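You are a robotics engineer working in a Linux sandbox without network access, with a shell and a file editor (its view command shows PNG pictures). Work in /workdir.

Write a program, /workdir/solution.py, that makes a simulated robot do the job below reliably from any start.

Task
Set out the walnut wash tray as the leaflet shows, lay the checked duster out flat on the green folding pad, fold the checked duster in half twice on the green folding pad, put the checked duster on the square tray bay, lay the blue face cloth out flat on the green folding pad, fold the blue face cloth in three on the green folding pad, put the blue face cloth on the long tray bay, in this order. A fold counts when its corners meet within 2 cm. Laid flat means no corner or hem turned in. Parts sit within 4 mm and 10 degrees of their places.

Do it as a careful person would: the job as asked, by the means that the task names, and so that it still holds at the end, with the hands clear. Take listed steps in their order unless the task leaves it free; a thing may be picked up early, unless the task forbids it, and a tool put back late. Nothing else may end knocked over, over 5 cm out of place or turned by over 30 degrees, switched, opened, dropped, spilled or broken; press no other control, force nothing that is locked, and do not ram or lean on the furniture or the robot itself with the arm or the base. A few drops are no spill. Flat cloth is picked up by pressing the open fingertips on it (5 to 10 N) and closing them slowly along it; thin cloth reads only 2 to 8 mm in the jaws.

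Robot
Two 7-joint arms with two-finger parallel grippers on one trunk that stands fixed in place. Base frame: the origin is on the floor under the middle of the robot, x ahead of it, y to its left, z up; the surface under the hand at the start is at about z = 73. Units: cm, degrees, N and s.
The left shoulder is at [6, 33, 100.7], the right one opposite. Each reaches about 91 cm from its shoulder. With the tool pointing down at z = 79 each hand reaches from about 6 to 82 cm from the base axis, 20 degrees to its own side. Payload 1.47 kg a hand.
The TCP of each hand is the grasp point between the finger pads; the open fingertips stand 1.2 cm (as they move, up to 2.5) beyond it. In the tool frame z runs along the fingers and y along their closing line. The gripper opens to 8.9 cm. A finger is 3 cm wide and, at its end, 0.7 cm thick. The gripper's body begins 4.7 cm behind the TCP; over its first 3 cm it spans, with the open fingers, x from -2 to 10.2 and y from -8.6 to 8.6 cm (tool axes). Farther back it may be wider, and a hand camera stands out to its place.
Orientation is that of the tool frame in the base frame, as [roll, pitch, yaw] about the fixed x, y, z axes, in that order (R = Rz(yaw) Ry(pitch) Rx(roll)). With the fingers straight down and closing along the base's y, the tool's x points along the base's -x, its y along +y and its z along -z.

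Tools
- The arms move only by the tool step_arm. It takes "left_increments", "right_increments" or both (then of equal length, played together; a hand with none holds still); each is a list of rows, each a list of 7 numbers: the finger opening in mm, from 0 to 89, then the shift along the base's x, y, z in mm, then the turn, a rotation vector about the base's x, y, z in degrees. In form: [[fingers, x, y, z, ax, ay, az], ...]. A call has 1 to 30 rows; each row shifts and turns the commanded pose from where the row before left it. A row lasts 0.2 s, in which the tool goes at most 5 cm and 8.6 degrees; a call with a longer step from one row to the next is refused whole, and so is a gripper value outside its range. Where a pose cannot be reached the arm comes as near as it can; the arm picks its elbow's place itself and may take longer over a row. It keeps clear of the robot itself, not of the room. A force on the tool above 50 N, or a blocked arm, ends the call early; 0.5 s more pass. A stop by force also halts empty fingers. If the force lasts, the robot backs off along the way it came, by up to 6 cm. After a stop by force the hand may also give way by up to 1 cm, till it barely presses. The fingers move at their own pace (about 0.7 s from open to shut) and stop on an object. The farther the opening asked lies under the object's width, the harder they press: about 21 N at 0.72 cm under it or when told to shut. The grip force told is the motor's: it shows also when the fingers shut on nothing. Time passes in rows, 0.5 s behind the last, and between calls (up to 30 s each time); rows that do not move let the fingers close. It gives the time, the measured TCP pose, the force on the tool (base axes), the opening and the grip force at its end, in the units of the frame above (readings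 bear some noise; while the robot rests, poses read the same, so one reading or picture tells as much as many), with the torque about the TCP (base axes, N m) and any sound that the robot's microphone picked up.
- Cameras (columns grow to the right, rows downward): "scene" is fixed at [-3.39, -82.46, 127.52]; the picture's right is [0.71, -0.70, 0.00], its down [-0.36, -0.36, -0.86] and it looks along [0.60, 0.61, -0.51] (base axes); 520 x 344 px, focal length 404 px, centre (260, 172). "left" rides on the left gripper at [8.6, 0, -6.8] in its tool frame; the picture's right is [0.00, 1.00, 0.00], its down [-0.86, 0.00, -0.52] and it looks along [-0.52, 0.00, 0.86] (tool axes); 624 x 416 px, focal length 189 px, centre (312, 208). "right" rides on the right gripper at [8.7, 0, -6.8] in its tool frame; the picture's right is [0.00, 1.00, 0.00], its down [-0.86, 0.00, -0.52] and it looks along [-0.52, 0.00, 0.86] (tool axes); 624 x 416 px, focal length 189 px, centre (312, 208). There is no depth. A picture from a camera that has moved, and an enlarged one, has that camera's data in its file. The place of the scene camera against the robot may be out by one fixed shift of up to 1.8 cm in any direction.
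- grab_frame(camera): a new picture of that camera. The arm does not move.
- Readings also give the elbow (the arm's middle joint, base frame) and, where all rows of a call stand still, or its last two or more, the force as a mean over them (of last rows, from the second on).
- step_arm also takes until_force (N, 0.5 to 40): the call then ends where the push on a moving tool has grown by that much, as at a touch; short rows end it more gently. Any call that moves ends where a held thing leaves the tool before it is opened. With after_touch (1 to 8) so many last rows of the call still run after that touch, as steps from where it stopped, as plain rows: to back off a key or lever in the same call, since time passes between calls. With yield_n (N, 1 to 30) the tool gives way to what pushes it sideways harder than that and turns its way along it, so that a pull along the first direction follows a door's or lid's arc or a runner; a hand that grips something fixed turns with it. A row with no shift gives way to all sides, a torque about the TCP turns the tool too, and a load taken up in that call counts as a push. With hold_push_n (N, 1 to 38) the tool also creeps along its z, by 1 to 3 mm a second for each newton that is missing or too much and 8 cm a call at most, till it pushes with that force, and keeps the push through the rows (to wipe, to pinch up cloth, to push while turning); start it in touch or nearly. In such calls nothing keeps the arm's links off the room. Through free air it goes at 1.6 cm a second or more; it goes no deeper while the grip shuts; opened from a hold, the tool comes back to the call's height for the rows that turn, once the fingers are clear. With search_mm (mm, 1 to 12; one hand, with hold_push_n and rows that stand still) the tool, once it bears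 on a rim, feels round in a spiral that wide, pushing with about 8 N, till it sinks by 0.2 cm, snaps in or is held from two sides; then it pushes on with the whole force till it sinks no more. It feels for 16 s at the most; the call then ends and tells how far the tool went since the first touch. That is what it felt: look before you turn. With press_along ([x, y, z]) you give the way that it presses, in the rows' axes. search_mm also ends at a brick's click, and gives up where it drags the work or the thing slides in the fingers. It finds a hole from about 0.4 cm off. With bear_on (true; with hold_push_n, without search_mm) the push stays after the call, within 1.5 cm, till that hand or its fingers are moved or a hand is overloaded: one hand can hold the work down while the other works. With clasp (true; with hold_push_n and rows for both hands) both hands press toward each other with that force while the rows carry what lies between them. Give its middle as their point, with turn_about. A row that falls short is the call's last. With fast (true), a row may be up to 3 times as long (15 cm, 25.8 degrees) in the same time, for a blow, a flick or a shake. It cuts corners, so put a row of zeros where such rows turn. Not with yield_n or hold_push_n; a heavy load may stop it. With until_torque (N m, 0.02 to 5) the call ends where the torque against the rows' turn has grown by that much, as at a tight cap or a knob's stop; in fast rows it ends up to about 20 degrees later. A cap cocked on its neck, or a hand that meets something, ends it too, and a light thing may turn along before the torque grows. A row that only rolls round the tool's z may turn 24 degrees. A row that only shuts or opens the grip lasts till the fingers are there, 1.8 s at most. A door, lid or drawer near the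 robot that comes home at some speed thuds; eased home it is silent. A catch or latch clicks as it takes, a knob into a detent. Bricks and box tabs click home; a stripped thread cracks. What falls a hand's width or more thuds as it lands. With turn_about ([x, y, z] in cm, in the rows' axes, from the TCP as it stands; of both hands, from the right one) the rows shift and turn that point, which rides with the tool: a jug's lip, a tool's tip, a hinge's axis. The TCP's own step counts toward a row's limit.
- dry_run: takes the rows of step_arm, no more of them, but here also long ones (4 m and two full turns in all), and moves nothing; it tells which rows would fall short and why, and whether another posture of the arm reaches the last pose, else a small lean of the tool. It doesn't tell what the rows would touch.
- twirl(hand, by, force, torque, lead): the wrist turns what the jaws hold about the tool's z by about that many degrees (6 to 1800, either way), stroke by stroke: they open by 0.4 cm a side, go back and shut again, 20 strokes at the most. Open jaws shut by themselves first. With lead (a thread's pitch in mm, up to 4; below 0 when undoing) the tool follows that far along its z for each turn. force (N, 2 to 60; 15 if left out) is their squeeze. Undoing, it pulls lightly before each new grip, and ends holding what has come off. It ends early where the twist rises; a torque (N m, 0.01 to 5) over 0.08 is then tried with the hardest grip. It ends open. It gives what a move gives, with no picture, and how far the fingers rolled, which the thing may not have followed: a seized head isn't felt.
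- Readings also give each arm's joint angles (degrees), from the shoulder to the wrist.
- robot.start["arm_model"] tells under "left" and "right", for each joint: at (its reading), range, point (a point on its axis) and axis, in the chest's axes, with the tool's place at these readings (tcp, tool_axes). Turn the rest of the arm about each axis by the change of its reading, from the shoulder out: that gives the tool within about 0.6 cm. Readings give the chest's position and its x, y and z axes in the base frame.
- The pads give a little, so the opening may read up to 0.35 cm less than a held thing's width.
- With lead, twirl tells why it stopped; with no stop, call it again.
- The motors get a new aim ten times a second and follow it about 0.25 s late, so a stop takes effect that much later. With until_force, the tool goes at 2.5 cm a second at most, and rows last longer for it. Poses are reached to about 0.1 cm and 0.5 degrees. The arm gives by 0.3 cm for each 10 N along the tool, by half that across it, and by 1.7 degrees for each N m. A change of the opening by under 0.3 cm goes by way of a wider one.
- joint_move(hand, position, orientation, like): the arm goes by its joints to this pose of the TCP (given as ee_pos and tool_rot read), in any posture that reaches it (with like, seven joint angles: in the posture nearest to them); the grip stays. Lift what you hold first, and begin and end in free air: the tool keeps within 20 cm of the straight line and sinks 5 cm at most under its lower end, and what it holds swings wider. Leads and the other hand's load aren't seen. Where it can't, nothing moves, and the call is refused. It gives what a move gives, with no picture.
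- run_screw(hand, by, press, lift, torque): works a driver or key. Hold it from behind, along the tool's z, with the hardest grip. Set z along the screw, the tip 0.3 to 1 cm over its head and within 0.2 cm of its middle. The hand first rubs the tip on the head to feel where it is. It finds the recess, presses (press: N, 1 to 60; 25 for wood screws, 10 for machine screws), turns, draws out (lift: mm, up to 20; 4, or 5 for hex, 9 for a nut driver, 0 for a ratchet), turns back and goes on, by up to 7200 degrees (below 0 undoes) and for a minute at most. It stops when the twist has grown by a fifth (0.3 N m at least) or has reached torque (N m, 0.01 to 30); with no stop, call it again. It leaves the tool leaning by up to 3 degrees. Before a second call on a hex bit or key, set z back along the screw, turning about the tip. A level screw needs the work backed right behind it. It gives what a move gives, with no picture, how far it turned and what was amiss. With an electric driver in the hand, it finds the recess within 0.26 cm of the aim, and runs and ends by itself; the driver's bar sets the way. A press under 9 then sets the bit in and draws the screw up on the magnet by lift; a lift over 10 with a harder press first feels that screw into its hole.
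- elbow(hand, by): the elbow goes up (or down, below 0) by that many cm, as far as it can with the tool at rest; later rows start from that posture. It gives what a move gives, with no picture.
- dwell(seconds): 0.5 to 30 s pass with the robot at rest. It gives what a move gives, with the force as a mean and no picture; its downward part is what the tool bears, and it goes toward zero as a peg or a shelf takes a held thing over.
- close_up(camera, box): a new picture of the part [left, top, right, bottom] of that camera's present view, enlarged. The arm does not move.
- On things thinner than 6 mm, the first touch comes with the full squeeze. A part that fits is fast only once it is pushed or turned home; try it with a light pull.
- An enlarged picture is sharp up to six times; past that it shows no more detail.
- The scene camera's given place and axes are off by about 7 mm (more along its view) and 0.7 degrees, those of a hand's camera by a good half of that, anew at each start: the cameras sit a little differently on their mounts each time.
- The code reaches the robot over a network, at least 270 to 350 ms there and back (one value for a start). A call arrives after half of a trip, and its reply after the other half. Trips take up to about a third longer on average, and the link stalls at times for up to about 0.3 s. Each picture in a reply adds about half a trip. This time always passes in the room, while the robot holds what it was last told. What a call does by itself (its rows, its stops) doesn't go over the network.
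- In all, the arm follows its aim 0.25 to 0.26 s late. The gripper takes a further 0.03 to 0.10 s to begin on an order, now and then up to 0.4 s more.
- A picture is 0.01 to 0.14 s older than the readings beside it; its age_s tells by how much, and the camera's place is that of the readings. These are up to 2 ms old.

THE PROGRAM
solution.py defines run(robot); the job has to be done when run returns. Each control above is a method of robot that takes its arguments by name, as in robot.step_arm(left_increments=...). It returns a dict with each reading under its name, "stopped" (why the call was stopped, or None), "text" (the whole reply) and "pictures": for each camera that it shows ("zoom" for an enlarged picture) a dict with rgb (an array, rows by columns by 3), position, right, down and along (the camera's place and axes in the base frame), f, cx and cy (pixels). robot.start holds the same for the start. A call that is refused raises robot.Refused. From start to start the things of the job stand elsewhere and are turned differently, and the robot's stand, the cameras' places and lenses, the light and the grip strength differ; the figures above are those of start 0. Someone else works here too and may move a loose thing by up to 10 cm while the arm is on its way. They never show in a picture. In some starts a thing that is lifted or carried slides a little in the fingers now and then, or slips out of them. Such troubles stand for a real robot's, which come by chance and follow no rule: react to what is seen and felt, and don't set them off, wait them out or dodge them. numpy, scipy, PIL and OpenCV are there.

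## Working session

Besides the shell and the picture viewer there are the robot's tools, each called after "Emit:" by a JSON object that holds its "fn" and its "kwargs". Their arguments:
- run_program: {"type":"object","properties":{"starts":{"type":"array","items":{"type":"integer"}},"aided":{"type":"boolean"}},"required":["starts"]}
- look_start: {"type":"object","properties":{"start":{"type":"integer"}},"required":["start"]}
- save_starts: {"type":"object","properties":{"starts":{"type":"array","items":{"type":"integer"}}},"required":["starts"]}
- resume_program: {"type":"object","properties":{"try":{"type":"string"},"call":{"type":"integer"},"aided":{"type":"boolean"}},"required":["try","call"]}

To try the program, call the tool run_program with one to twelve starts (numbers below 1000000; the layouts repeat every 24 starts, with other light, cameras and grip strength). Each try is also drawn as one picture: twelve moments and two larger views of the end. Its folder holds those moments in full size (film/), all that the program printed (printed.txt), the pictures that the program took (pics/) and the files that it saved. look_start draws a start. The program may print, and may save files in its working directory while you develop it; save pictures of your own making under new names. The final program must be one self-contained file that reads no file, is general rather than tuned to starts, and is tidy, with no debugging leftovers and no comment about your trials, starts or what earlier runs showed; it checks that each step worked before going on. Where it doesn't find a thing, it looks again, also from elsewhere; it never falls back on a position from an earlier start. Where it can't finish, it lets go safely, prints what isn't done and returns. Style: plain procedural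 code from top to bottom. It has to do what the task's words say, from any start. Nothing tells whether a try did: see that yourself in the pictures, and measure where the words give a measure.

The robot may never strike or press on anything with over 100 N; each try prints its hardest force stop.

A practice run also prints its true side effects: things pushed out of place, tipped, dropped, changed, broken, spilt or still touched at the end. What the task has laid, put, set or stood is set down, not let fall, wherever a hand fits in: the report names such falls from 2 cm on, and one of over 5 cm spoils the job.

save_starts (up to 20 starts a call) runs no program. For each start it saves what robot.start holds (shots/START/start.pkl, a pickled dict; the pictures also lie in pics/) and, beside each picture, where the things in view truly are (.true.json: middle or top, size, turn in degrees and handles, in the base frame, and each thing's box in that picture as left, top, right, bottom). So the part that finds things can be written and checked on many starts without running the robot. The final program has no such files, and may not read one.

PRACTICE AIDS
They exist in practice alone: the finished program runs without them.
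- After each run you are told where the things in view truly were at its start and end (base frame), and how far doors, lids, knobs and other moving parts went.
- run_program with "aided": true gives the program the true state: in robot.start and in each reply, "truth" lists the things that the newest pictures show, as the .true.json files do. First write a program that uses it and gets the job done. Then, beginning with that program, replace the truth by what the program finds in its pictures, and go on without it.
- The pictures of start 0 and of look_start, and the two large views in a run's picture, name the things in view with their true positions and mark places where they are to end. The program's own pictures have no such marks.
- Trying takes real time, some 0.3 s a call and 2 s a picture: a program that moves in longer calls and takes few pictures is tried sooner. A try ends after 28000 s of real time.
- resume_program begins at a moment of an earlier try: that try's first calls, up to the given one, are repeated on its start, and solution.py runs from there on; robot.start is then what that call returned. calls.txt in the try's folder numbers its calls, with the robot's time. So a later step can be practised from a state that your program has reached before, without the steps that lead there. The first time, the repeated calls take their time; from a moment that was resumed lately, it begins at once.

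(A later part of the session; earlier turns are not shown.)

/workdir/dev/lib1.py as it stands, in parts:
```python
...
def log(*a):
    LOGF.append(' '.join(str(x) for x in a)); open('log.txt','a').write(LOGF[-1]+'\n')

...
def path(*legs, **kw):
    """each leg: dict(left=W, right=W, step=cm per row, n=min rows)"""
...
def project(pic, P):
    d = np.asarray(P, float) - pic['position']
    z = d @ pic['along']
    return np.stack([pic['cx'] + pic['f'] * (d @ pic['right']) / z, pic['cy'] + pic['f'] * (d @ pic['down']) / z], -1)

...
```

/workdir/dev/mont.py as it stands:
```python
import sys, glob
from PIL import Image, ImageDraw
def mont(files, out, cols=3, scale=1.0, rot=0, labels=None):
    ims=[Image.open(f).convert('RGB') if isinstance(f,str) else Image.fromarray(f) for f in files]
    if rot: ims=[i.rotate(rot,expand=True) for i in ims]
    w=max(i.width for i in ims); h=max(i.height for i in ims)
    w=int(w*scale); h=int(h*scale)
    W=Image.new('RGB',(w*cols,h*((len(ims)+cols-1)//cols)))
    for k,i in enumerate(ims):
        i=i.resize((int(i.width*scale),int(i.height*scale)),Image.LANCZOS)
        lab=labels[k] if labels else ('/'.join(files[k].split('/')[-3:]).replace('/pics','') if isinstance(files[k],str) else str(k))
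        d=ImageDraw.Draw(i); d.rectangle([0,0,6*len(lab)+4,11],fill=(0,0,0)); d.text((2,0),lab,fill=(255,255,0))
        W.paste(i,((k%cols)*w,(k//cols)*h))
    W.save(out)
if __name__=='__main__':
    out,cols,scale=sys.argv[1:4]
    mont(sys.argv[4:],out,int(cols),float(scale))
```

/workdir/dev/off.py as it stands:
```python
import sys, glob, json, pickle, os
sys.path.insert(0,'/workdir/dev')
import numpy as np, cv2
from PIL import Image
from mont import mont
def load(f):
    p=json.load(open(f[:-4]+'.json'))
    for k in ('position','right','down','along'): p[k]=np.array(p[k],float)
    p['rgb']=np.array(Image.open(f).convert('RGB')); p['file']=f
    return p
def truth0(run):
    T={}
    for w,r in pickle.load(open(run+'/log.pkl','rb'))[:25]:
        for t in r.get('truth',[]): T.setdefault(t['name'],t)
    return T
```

Emit:
{"fn": "resume_program", "kwargs": {"try": "008_start13", "call": 60, "aided": true}}

```text
start 13: the program ran to its end; ended at 157 s after 14 calls; force stops 0; side effects: none; picture: runs/009_start13/film.png
truly, at the start (base frame, cm): white soap dish middle [76.6, 3.3, 74.2], turned -87.0 degrees; lilac guest soap middle [81.2, 22.6, 74.2], turned 16.0 degrees; teal tooth mug middle [73.5, -8.8, 77.2], turned -159.0 degrees; green shampoo bottle middle [70.9, -20.0, 76.6], turned 19.0 degrees; orange shower gel bottle middle [72.8, -41.6, 76.6], turned -152.0 degrees; pink lotion bottle middle [75.5, -27.1, 76.6], turned -10.0 degrees; checked duster middle [36.3, 26.9, 74.6]; green folding pad top [50.5, -1.5, 73.3], turned 90.0 degrees; square tray bay top [44.3, -31.2, 73.6], turned 90.0 degrees; blue face cloth middle [63.4, 23.8, 74.9]; long tray bay top [50.5, -46.6, 73.6], turned 90.0 degrees; walnut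 wash tray middle [50.5, -37.5, 73.9], turned -90.0 degrees
truly, at the end (base frame, cm): white soap dish middle [76.6, 3.3, 74.2], turned -87.0 degrees; lilac guest soap middle [81.2, 22.6, 74.2], turned 16.0 degrees; teal tooth mug middle [73.5, -8.8, 77.2], turned -159.0 degrees; green shampoo bottle middle [70.9, -20.0, 76.6], turned 19.0 degrees; orange shower gel bottle middle [72.8, -41.6, 76.6], turned -152.0 degrees; pink lotion bottle middle [75.5, -27.1, 76.6], turned -10.0 degrees; checked duster middle [36.3, 26.9, 74.6]; green folding pad top [50.5, -1.5, 73.3], turned 90.0 degrees; square tray bay top [44.3, -31.2, 73.6], turned 90.0 degrees; blue face cloth middle [53.4, 6.2, 74.4]; long tray bay top [50.5, -46.6, 73.6], turned 90.0 degrees; walnut wash tray middle [50.5, -37.5, 73.9], turned -90.0 degrees
```

```bash
cd /workdir; ls runs | tail -3
```

```text
008_start8
008_start9
009_start13
```

```bash
cd /workdir; cut -c1-400 runs/009_start13/log.txt; ls runs/009_start13/pics | grep png | tail -14| tr '\n' ' '; python3 dev/mont.py dev/m.png 3 0.7 $(ls runs/009_start13/pics/*.png | tail -10)
```

```text
[opened] t=151.6 rt=29 L[60.53, 10.82, 76.02] w4.5 F[-1.0, -0.2, 0.5] R[60.8, -13.69, 75.64] w4.49 F[-2.9, -1.2, 4.1]
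area 240 corners [([61.8, 12.2], 105, 0.04, 0.24), ([53.1, 12.2], 142, 0.09, 0.2), ([38.1, 9.2], 70, 0.13, 0.76), ([63.9, -0.8], 96, 0.09, 0.22)]
[pass2] t=156.6 rt=41 L[44.77, -1.34, 101.83] w8.87 F[0.8, 0.0, 0.2] R[50.45, -31.42, 95.22] w4.44 F[-0.2, 0.2, -0.3]
{'white soap dish': {'name': 'white soap dish', 'centre': [76.6, 3.3, 74.2], 'size': [9.0, 5.6, 2.4], 'yaw': -87.0, 'tilt': 0, 'foot_top_z': [73.0, 75.4]}, 'lilac guest soap': {'name': 'lilac guest soap', 'centre': [81.2, 22.6, 74.2], 'size': [7.0, 4.0, 2.4], 'yaw': 16.0, 'tilt': 0, 'foot_top_z': [73.0, 75.4]}, 'teal tooth mug': {'name': 'teal tooth mug', 'centre': [73.5, -8.8, 77.2], 'size': [5.5
080_zoom.png 081_zoom.png 082_scene.png 084_zoom.png 085_zoom.png 087_zoom.png 089_zoom.png 091_zoom.png 092_zoom.png 095_zoom.png 
```

View /workdir/dev/m.png

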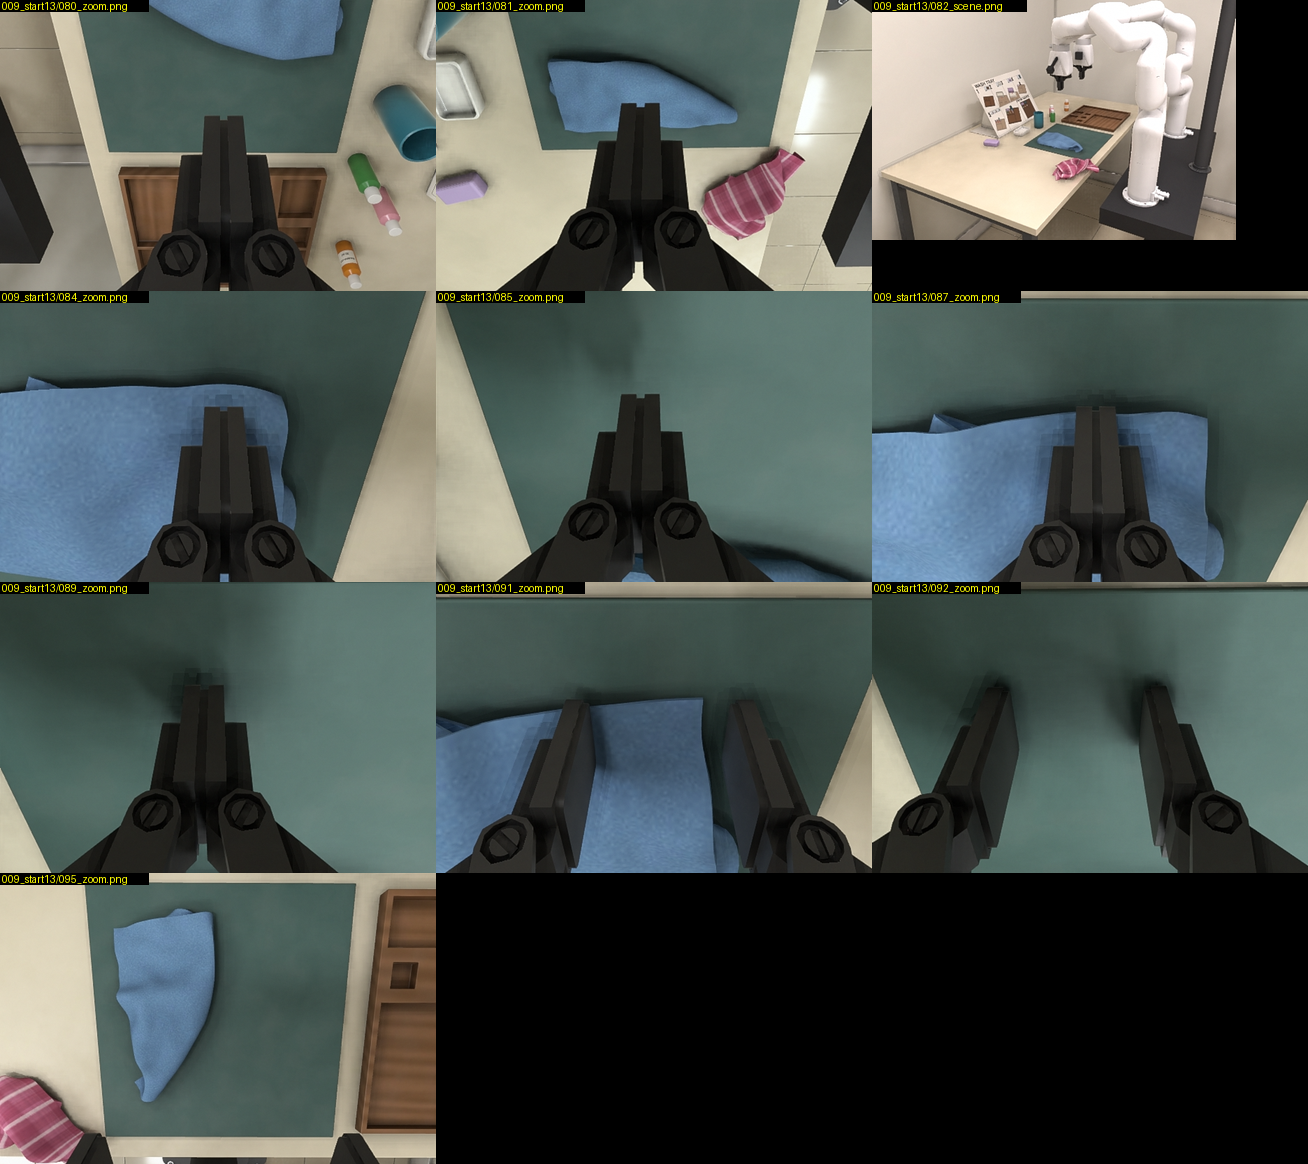

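```bash
cd /workdir; ls runs/009_start13/pics | grep png | head -5 | tr '\n' ' '; head -3 runs/009_start13/calls.txt; diff <(head -62 runs/009_start13/calls.txt) <(head -62 runs/008_start13/calls.txt) | head -20; python3 - <<'E'
import pickle
L=pickle.load(open('runs/009_start13/log.pkl','rb'))
r=L[0][1]; print(r['clock'],r['left_width'],r['right_width'],r['left_ee_pos'])
E
python3 - <<'E'
import glob,os,numpy as np
from PIL import Image
for f in sorted(glob.glob('/workdir/runs/009_start13/pics/*.png'))[:60]:
    g=f.replace('009_','008_')
    if os.path.exists(g):
        a=np.array(Image.open(f)).astype(int); b=np.array(Image.open(g)).astype(int)
        print(os.path.basename(f)[:-4], round(np.abs(a-b).mean(),2) if a.shape==b.shape else 'shape',end='; ')
E
```

```text
080_zoom.png 081_zoom.png 082_scene.png 084_zoom.png 085_zoom.png 1 5.3 s joint_move
2 8.2 s joint_move
3 8.5 s grab_frame
2,11c2,11
< 2 8.2 s joint_move
< 3 8.5 s grab_frame
< 4 12.1 s step_arm
< 5 12.3 s grab_frame
< 6 15.9 s step_arm
< 7 16.2 s grab_frame
< 8 19.8 s step_arm
< 9 20.0 s grab_frame
< 10 20.5 s close_up
< 11 21.0 s close_up
---
> 2 8.5 s joint_move
> 3 8.9 s grab_frame
> 4 12.6 s step_arm
> 5 12.9 s grab_frame
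> 6 16.5 s step_arm
> 7 16.9 s grab_frame
> 8 20.5 s step_arm
> 9 20.8 s grab_frame
139.1 0.0 0.01 [50.27, 10.74, 104.52]
081_zoom 70.99; 
```

```bash
cd /workdir; python3 - <<'E'
import pickle,glob,re
seen={}
for f in glob.glob('runs/00[5-9]*/log.pkl'):
    for w,r in pickle.load(open(f,'rb')):
        t=r.get('text','')
        first=t.split('\n')[0]
        k=re.sub(r'[-\d.]+','#',first)[:110]+str(re.sub(r'[-\d.]+','#',str(r.get('stopped')))[:40])
        if k not in seen: seen[k]=(w,r.get('stopped'),t)
for k,(w,s,t) in seen.items():
    print(w,'|',s,'|',' / '.join(l for l in t.split('\n') if not re.match(r'(left_|right_|chest|clock|truth)',l))[:420]); print()
E
```

```text
start | None | 

zoom left | None | 2.14 times; it has an f, cx and cy of its own

shot right | None | taken

step | stopped in row 7 (left hand): the force on the tool changed by as much as was asked; the commanded pose now lies on the row's line, as far along as the tool got | left joints allow a turn about the tool's z of: [280.0, -60.0] / right joints allow a turn about the tool's z of: [50.0, -330.0] / stopped in row 7 (left hand): the force on the tool changed by as much as was asked; the commanded pose now lies on the row's line, as far along as the tool got

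step | stopped in row 6 (right hand): the held thing left the tool; the commanded pose is now the measured one | right joints allow a turn about the tool's z of: [120.0, -220.0] / stopped in row 6 (right hand): the held thing left the tool; the commanded pose is now the measured one

step | stopped in row 4 (left hand): the held thing left the tool; the commanded pose is now the measured one | left joints allow a turn about the tool's z of: [350.0, -90.0] / right joints allow a turn about the tool's z of: [100.0, -330.0] / stopped in row 4 (left hand): the held thing left the tool; the commanded pose is now the measured one

step | stopped in row 4 (right hand): the force on the tool changed by as much as was asked; the commanded pose now lies on the row's line, as far along as the tool got | left joints allow a turn about the tool's z of: [290.0, -70.0] / right joints allow a turn about the tool's z of: [80.0, -300.0] / stopped in row 4 (right hand): the force on the tool changed by as much as was asked; the commanded pose now lies on the row's line, as far along as the tool got
```

```bash
cd /workdir; python3 - <<'E'
import pickle,glob,re
seen={}
for f in glob.glob('runs/00[3-9]*/log.pkl'):
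    for w,r in pickle.load(open(f,'rb')):
        for l in r.get('text','').split('\n'):
            if re.match(r'(left_|right_|chest|clock|truth|left joints|right joints)',l): continue
            k=re.sub(r'[-\d.]+','#',l)[:70]
            seen.setdefault(k,l)
for l in seen.values(): print(l[:330])
E
```

```text
2.14 times; it has an f, cx and cy of its own
taken
left hand out of reach, approached as far as the arm can: row 2 (row 2: the arm is stretched; short by 0.1 cm and 5.0 degrees)
stopped in row 7 (left hand): the force on the tool changed by as much as was asked; the commanded pose now lies on the row's line, as far along as the tool got
stopped in row 6 (right hand): the held thing left the tool; the commanded pose is now the measured one
stopped in row 4 (left hand): the held thing left the tool; the commanded pose is now the measured one
stops so far: 1, the hardest at 50 N
stopped in row 16 (left hand): the force on the tool passed its limit at 50 N (the readings are from after the stop); the commanded pose is now the measured one
stopped in row 4 (right hand): the force on the tool changed by as much as was asked; the commanded pose now lies on the row's line, as far along as the tool got
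right hand out of reach, approached as far as the arm can: row 5 (row 5: the arm is stretched; short by 2.1 cm and 0.0 degrees)
```

```bash
cd /workdir; python3 - <<'E'
import pickle,numpy as np
s=pickle.load(open('shots/0/start.pkl','rb'))
m=s['arm_model']
print(type(m), m.keys())
for k,v in m['right'].items():
    if isinstance(v,list) and isinstance(v[0],dict):
        for j in v: print(j)
    else: print(k,v)
E
cat shots/0/pics/000_right.true.json | head -c 600; ls shots/0 shots/0/pics
```

```text
<class 'dict'> dict_keys(['left', 'right'])
at [74.48, -41.02, -42.54, 125.23, -26.4, 87.68, -139.09]
range [[-175.0, 175.0], [-116.0, 118.0], [-175.0, 175.0], [-3.0, 181.0], [-175.0, 175.0], [-95.0, 178.0], [-175.0, 175.0]]
point [[6.0, -33.0, 0.0], [6.0, -33.0, 0.0], [0.85, -51.53, 22.11], [5.06, -49.67, 24.64], [33.38, -29.67, 30.21], [33.38, -29.67, 30.21], [39.13, -24.69, 20.51]]
axis [[0.0, 0.0, 1.0], [-0.9635, 0.2676, 0.0], [-0.1756, -0.6324, 0.7545], [-0.5734, 0.6887, 0.4438], [0.755, 0.6545, -0.0402], [-0.6551, 0.7556, -0.0006], [0.0006, -0.0003, -1.0]]
slides [False, False, False, False, False, False, False]
tcp [39.14, -24.7, 5.53]
tool_axes [[-1.0, -0.0002, -0.0006], [-0.0002, 1.0, -0.0003], [0.0006, -0.0003, -1.0]]
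{"time_s": 0.0, "things": [{"name": "white soap dish", "centre": [74.2, -0.9, 74.2], "size": [9.0, 5.6, 2.4], "yaw": -75.0, "tilt": 0, "foot_top_z": [73.0, 75.4], "box": [376, 259, 394, 280]}, {"name": "lilac guest soap", "centre": [70.5, 12.4, 74.2], "size": [7.0, 4.0, 2.4], "yaw": 88.0, "tilt": 0, "foot_top_z": [73.0, 75.4], "box": [427, 252, 459, 267]}, {"name": "teal tooth mug", "centre": [73.8, -13.5, 77.2], "size": [5.5, 5.5, 8.5], "yaw": -121.0, "tilt": 0, "foot_top_z": [73.0, 81.5], "box": [340, 258, 366, 296]}, {"name": "green shampoo bottle", "centre": [72.5, -29.0, 76.6], "size": [3shots/0:
pics
start.pkl

shots/0/pics:
000_left.json
000_left.png
000_left.true.json
000_right.json
000_right.png
000_right.true.json
000_scene.json
000_scene.png
000_scene.true.json
```

```bash
cd /workdir; ls runs/008_start8/pics | grep png | head -22 | tr '\n' ' '; python3 dev/mont.py dev/m.png 3 0.85 runs/008_start8/pics/0{08,09,10,11,12,13}_*.png runs/008_start11/pics/0{10,12,13}_*.png
```

```text
000_left.png 000_right.png 000_scene.png 004_right.png 007_right.png 009_right.png 012_right.png 013_zoom.png 014_zoom.png 016_right.png 017_zoom.png 021_left.png 024_left.png 026_left.png 029_left.png 030_zoom.png 032_zoom.png 038_right.png 040_right.png 042_right.png 048_left.png 050_left.png Traceback (most recent call last):
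  File "/workdir/dev/mont.py", line 17, in <module>
    mont(sys.argv[4:],out,int(cols),float(scale))
    ~~~~^^^^^^^^^^^^^^^^^^^^^^^^^^^^^^^^^^^^^^^^^
  File "/workdir/dev/mont.py", line 4, in mont
    ims=[Image.open(f).convert('RGB') if isinstance(f,str) else Image.fromarray(f) for f in files]
         ~~~~~~~~~~^^^
    fp = builtins.open(filename, "rb")
FileNotFoundError: [Errno 2] No such file or directory: 'runs/008_start8/pics/008_*.png'
```

View /workdir/dev/m.png

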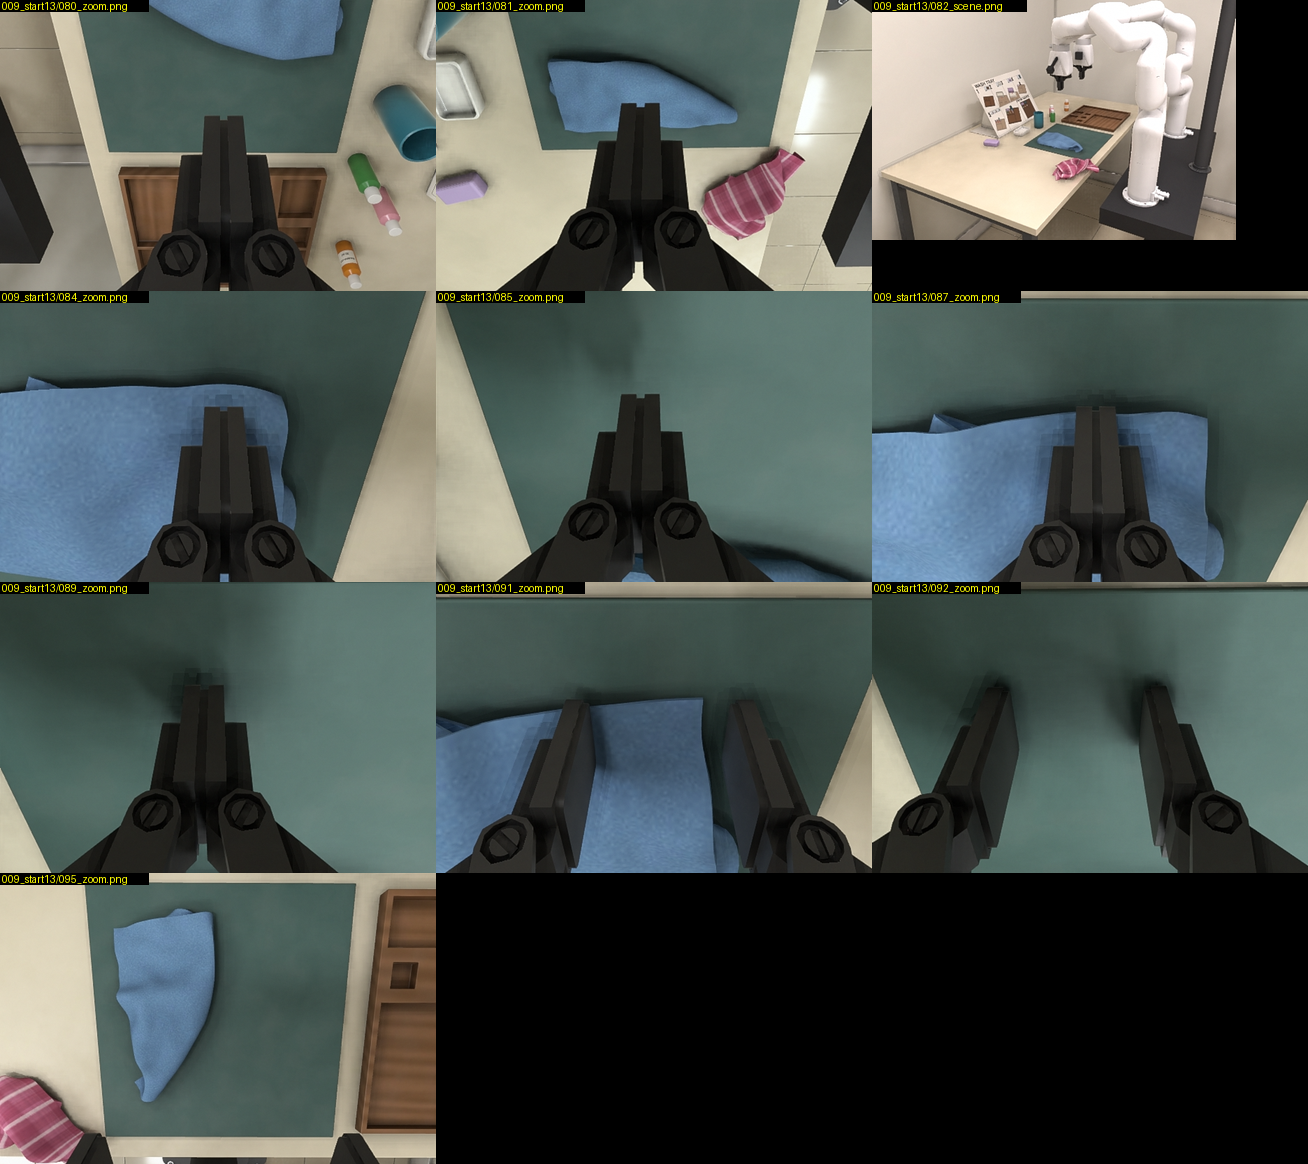

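```bash
cd /workdir; python3 dev/mont.py dev/m.png 3 0.8 runs/008_start8/pics/0{04,13,14,17,21,30}_*.png runs/008_start11/pics/0{04,17,30}_*.png
```

```text
Traceback (most recent call last):
  File "/workdir/dev/mont.py", line 17, in <module>
    mont(sys.argv[4:],out,int(cols),float(scale))
    ~~~~^^^^^^^^^^^^^^^^^^^^^^^^^^^^^^^^^^^^^^^^^
  File "/workdir/dev/mont.py", line 4, in mont
    ims=[Image.open(f).convert('RGB') if isinstance(f,str) else Image.fromarray(f) for f in files]
         ~~~~~~~~~~^^^
FileNotFoundError: [Errno 2] No such file or directory: 'runs/008_start11/pics/004_*.png'
```

View /workdir/dev/m.png

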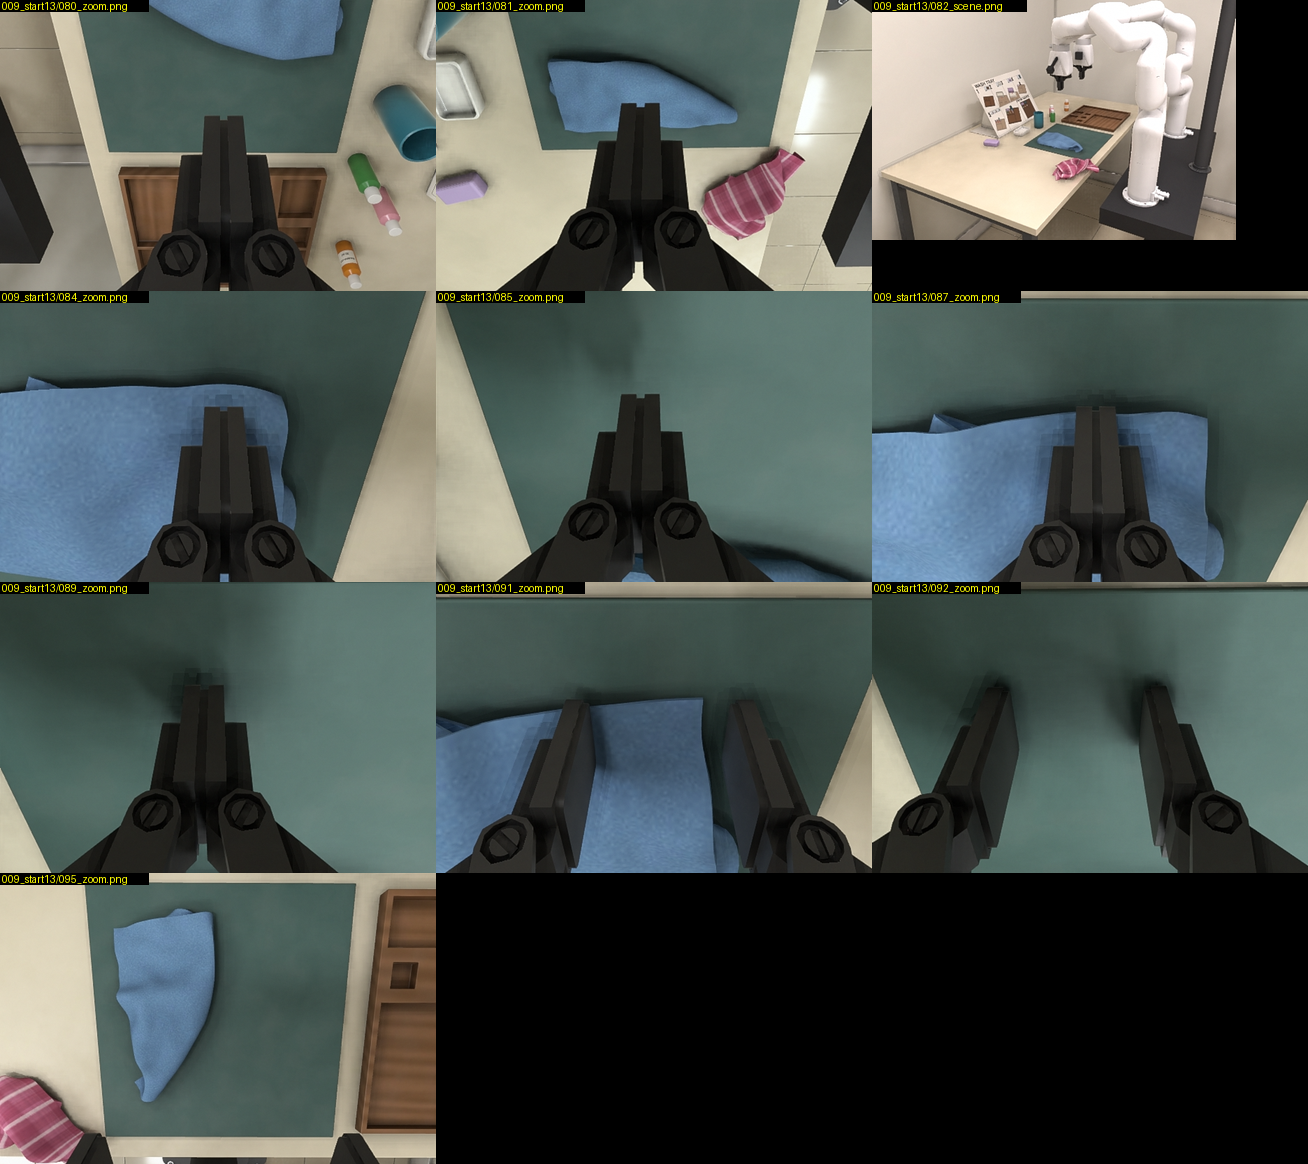

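```bash
cd /workdir; cat > dev/mm.py <<'E'
#!/usr/bin/env python3
"""mm.py cols scale run:idx,idx,a-b ...   (indices count the pngs of a run; negative from the end)"""
import sys,glob,os
sys.path.insert(0,'/workdir/dev')
from mont import mont
out='/workdir/dev/m.png'
if os.path.exists(out): os.remove(out)
fs=[]
for a in sys.argv[3:]:
    if a.endswith('.png'):
        if os.path.exists(a): fs.append(a)
        continue
    run,ix=a.split(':'); r,s=run.split('/')
    F=sorted(glob.glob(f'/workdir/runs/{int(r):03d}_start{s}/pics/*.png'),key=lambda f:(int(os.path.basename(f).split('_')[0]),f))
    for i in ix.split(','):
        if '~' in i: a,b=i.split('~'); fs+=F[int(a):int(b) if b else None]
        elif -len(F)<=int(i)<len(F): fs.append(F[int(i)])
mont(fs,out,int(sys.argv[1]),float(sys.argv[2]))
E
python3 dev/mm.py 3 0.8 8/8:3,7,8,10,11,15 8/11:3,10,15
```

```text
(no output)
```

View /workdir/dev/m.png

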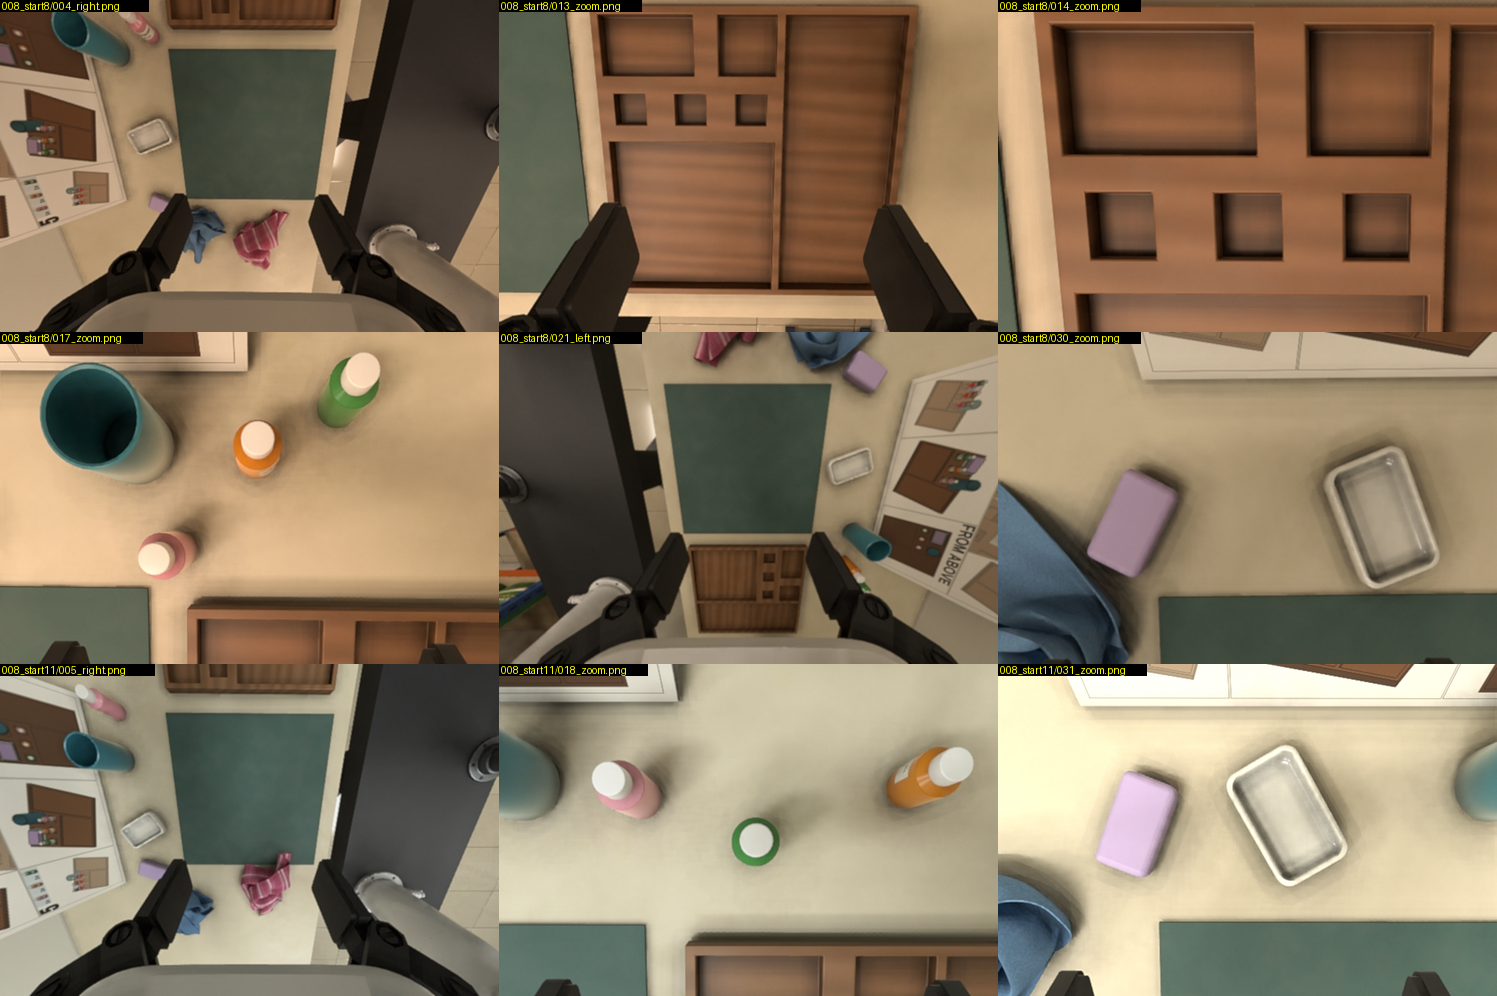

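```bash
cd /workdir; cat > dev/col.py <<'E'
from off import *
from lib1 import project
np.set_printoptions(precision=2,suppress=True,linewidth=200)
def samp(p,P):
    uv=project(p,P).astype(int); ok=(uv>0).all(1)&(uv[:,0]<p['rgb'].shape[1])&(uv[:,1]<p['rgb'].shape[0])
    return np.median(p['rgb'][uv[ok,1],uv[ok,0]],0) if ok.sum()>3 else np.full(3,np.nan)
g=np.stack(np.meshgrid(np.linspace(-1,1,9),np.linspace(-1,1,9),[0]),-1).reshape(-1,3)
def ch(c): return np.log([c[0]/c[1],c[2]/c[1]])
for run in sorted(glob.glob('/workdir/runs/008*')):
    if not os.path.exists(run+'/log.pkl'): continue
    T=truth0(run); P=np.array(T['green folding pad']['top'])
    for h in ('right','left'):
        fs=sorted(glob.glob(run+f'/pics/*_{h}.png'))[1:4]
        if len(fs)<3: continue
        p=load(fs[1]); p0=load(fs[0])
        pad=samp(p0,P+g*10); pad2=samp(p,P+g*10)
        tab=samp(p0,P+[-19,0,0]+g*[1,12,0]); tray=samp(p,P+[0,-36,0]+g*10)
        w=ch(pad)
        print(run[-7:],h[0],pad,pad2,tab,'pad',w,'pad2',ch(pad2)-w,'tab',ch(tab)-w,'tray',ch(tray)-w)
E
cd dev; python3 col.py
```

```text
start10 r [65. 79. 71.] [75. 90. 81.] [186. 171. 143.] pad [-0.2  -0.11] pad2 [0.01 0.  ] tab [ 0.28 -0.07] tray [ 0.54 -0.34]
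start10 l [70. 85. 81.] [79. 95. 90.] [208. 191. 169.] pad [-0.19 -0.05] pad2 [ 0.01 -0.01] tab [ 0.28 -0.07] tray [ 0.56 -0.31]
start11 r [71. 90. 82.] [75. 94. 86.] [200. 191. 164.] pad [-0.24 -0.09] pad2 [0.01 0.  ] tab [ 0.28 -0.06] tray [ 0.56 -0.33]
start11 l [76. 93. 82.] [ 83. 100.  89.] [219. 204. 170.] pad [-0.2  -0.13] pad2 [0.02 0.01] tab [ 0.27 -0.06] tray [ 0.53 -0.27]
start12 r [68. 80. 68.] [82. 95. 80.] [195. 174. 139.] pad [-0.16 -0.16] pad2 [ 0.02 -0.01] tab [ 0.28 -0.06] tray [ 0.54 -0.36]
start12 l [61. 74. 65.] [62. 76. 66.] [184. 169. 138.] pad [-0.19 -0.13] pad2 [-0.01 -0.01] tab [ 0.28 -0.07] tray [ 0.56 -0.35]
start13 r [76. 97. 91.] [ 80. 103.  97.] [211. 207. 182.] pad [-0.24 -0.06] pad2 [-0.01  0.  ] tab [ 0.26 -0.06] tray [ 0.54 -0.31]
start13 l [70. 88. 82.] [71. 90. 84.] [204. 194. 170.] pad [-0.23 -0.07] pad2 [-0.01  0.  ] tab [ 0.28 -0.06] tray [ 0.56 -0.28]
start14 r [70. 87. 81.] [75. 93. 85.] [199. 188. 163.] pad [-0.22 -0.07] pad2 [ 0.   -0.02] tab [ 0.27 -0.07] tray [ 0.56 -0.32]
start14 l [53. 67. 61.] [63. 77. 71.] [165. 155. 133.] pad [-0.23 -0.09] pad2 [0.03 0.01] tab [ 0.3  -0.06] tray [ 0.57 -0.3 ]
_start8 r [70. 76. 61.] [77. 83. 67.] [196. 163. 125.] pad [-0.08 -0.22] pad2 [0.01 0.01] tab [ 0.27 -0.05] tray [ 0.55 -0.32]
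_start8 l [58. 67. 56.] [63. 73. 61.] [177. 156. 122.] pad [-0.14 -0.18] pad2 [-0. -0.] tab [ 0.27 -0.07] tray [ 0.56 -0.3 ]
_start9 r [ 89. 108.  99.] [ 93. 113. 103.] [240. 226. 194.] pad [-0.19 -0.09] pad2 [-0.   -0.01] tab [ 0.25 -0.07] tray [ 0.53 -0.32]
_start9 l [78. 92. 84.] [ 90. 105.  96.] [235. 210. 179.] pad [-0.17 -0.09] pad2 [0.01 0.  ] tab [ 0.28 -0.07] tray [ 0.56 -0.29]
```

```bash
cd /workdir; python3 - <<'E'
import pickle,numpy as np
for i in range(24):
    s=pickle.load(open(f'shots/{i}/start.pkl','rb'))
    print(i,np.round(s['left_joint angles']).astype(int).tolist(),np.round(s['left_tool_rot']).astype(int).tolist(),np.round(s['right_joint angles']).astype(int).tolist(),np.round(s['right_tool_rot']).astype(int).tolist(),s['chest position'][2])
E
python3 - <<'E'
import pickle,numpy as np
L=pickle.load(open('/workdir/runs/008_start13/log.pkl','rb'))
for i,(w,r) in enumerate(L):
    if 'left_ee_pos' in r and i%4==0: print(i,np.round(r['left_joint angles']).astype(int).tolist(),np.round(r['right_joint angles']).astype(int).tolist())
E
```

```text
0 [40, -9, -12, 120, -2, 68, -151] [-180, 0, 180] [74, -41, -42, 125, -26, 88, -139] [180, 0, 180] 100.71
1 [38, -17, -15, 127, -5, 70, -154] [180, 0, -180] [-40, -15, -3, 124, -1, 70, 138] [-180, 0, -180] 100.7
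2 [-32, -22, 24, 121, 9, 79, 169] [-180, 0, -180] [-66, -18, 31, 116, 9, 80, 142] [180, 0, -180] 100.69
3 [61, -24, -23, 120, -9, 82, -138] [-180, 0, -180] [-19, -16, -26, 128, -7, 66, 139] [180, 0, -180] 100.71
4 [40, -12, -13, 115, -3, 77, -152] [-180, 0, -180] [79, -35, -45, 119, -24, 88, -139] [-180, 0, -180] 100.7
5 [19, -4, 4, 120, 0, 63, -157] [180, 0, 180] [-40, -15, -3, 125, -1, 70, 137] [180, 0, 180] 100.71
6 [40, -11, -13, 123, -3, 67, -152] [-180, 0, 180] [66, -26, -49, 120, -20, 78, -156] [180, 0, -180] 100.71
7 [84, -37, -48, 121, -27, 86, -136] [180, 0, -180] [-31, 8, -7, 102, 1, 70, 141] [-180, 0, 180] 100.69
8 [33, -12, -24, 120, -5, 71, -168] [180, 0, -180] [-25, 8, -14, 94, 2, 79, 141] [180, 0, 180] 100.69
9 [16, 2, 11, 113, 0, 65, -153] [-180, 0, -180] [-11, -18, -32, 124, -10, 72, 141] [180, 0, -180] 100.71
10 [81, -44, -47, 127, -31, 87, -135] [-180, 0, -180] [-2, 15, 33, 96, -8, 72, -148] [180, 0, 180] 100.69
11 [36, -26, -17, 129, -8, 76, -157] [180, 0, 180] [36, -7, -7, 112, -1, 75, -150] [-180, 0, 180] 100.71
12 [113, -50, -83, 100, -49, 88, -145] [-180, 0, -180] [-24, 26, 48, 90, -20, 73, -153] [180, 0, -180] 100.7
13 [102, -21, -78, 119, -23, 67, -146] [180, 0, 180] [-53, -16, 8, 118, 2, 77, 135] [180, 0, -180] 100.69
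14 [38, -20, -16, 124, -6, 75, -155] [-180, 0, -180] [-14, 8, -30, 97, 4, 76, 135] [180, 0, -180] 100.72
15 [-25, -18, 15, 126, 5, 71, 168] [180, 0, 180] [-2, 9, -31, 101, 5, 71, 146] [180, 0, 180] 100.7
16 [-90, 45, 108, 120, -43, 80, -146] [-180, 0, -180] [28, -2, 4, 109, 0, 73, -148] [-180, 0, -180] 100.69
17 [38, -18, -15, 126, -5, 71, -154] [-180, 0, -180] [69, -23, -53, 120, -19, 75, -157] [180, 0, -180] 100.7
18 [96, -24, -73, 121, -25, 68, -146] [-180, 0, -180] [-34, 8, -3, 101, 0, 72, 143] [-180, 0, -180] 100.7
19 [73, -28, -60, 118, -24, 78, -159] [180, 0, -180] [-46, -16, 10, 119, 3, 76, 143] [180, 0, 180] 100.71
20 [28, -4, 2, 119, 0, 65, -150] [180, 0, -180] [65, -32, -47, 126, -23, 78, -152] [180, 0, -180] 100.68
21 [39, -17, -14, 118, -4, 79, -154] [180, 0, -180] [-39, -15, -3, 124, -1, 71, 138] [-180, 0, -180] 100.71
22 [35, -29, -17, 128, -8, 80, -158] [180, 0, -180] [-29, 22, 49, 96, -17, 70, -156] [180, 0, -180] 100.72
23 [90, -28, -69, 123, -27, 70, -146] [180, 0, -180] [77, -11, -59, 119, -10, 67, -158] [180, 0, -180] 100.71
0 [102, -21, -78, 119, -23, 67, -146] [-53, -16, 8, 118, 2, 77, 135]
4 [-13, -30, 0, 136, 0, 74, 78] [37, 18, -2, 100, 4, 66, 33]
8 [-13, -30, 0, 136, 0, 74, 78] [-5, -12, -1, 138, 4, 34, -9]
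12 [-13, -30, 0, 136, 0, 74, 78] [2, 16, 5, 111, -9, 29, 14]
16 [25, 38, 34, 60, -28, 99, 144] [-18, 2, -4, 125, 61, 94, 48]
20 [-45, 48, 87, 116, -34, 44, -36] [-17, 2, -4, 125, 61, 94, 48]
28 [-22, 45, 30, 94, -29, 48, 74] [-17, 2, -4, 125, 61, 94, 48]
36 [-29, -25, 25, 114, 45, 93, 84] [-4, -14, 25, 99, 39, 81, 110]
44 [-5, 16, 20, 95, 16, 65, 98] [-6, 16, 18, 96, 17, 66, 95]
48 [-1, 7, 29, 151, 48, 19, 73] [-1, 48, 43, 97, -41, 51, 95]
52 [-6, 16, 37, 85, -10, 82, 121] [-16, 15, 45, 89, -10, 81, 120]
60 [-8, 5, 37, 99, -3, 77, 120] [-18, 3, 44, 102, -2, 76, 116]
```

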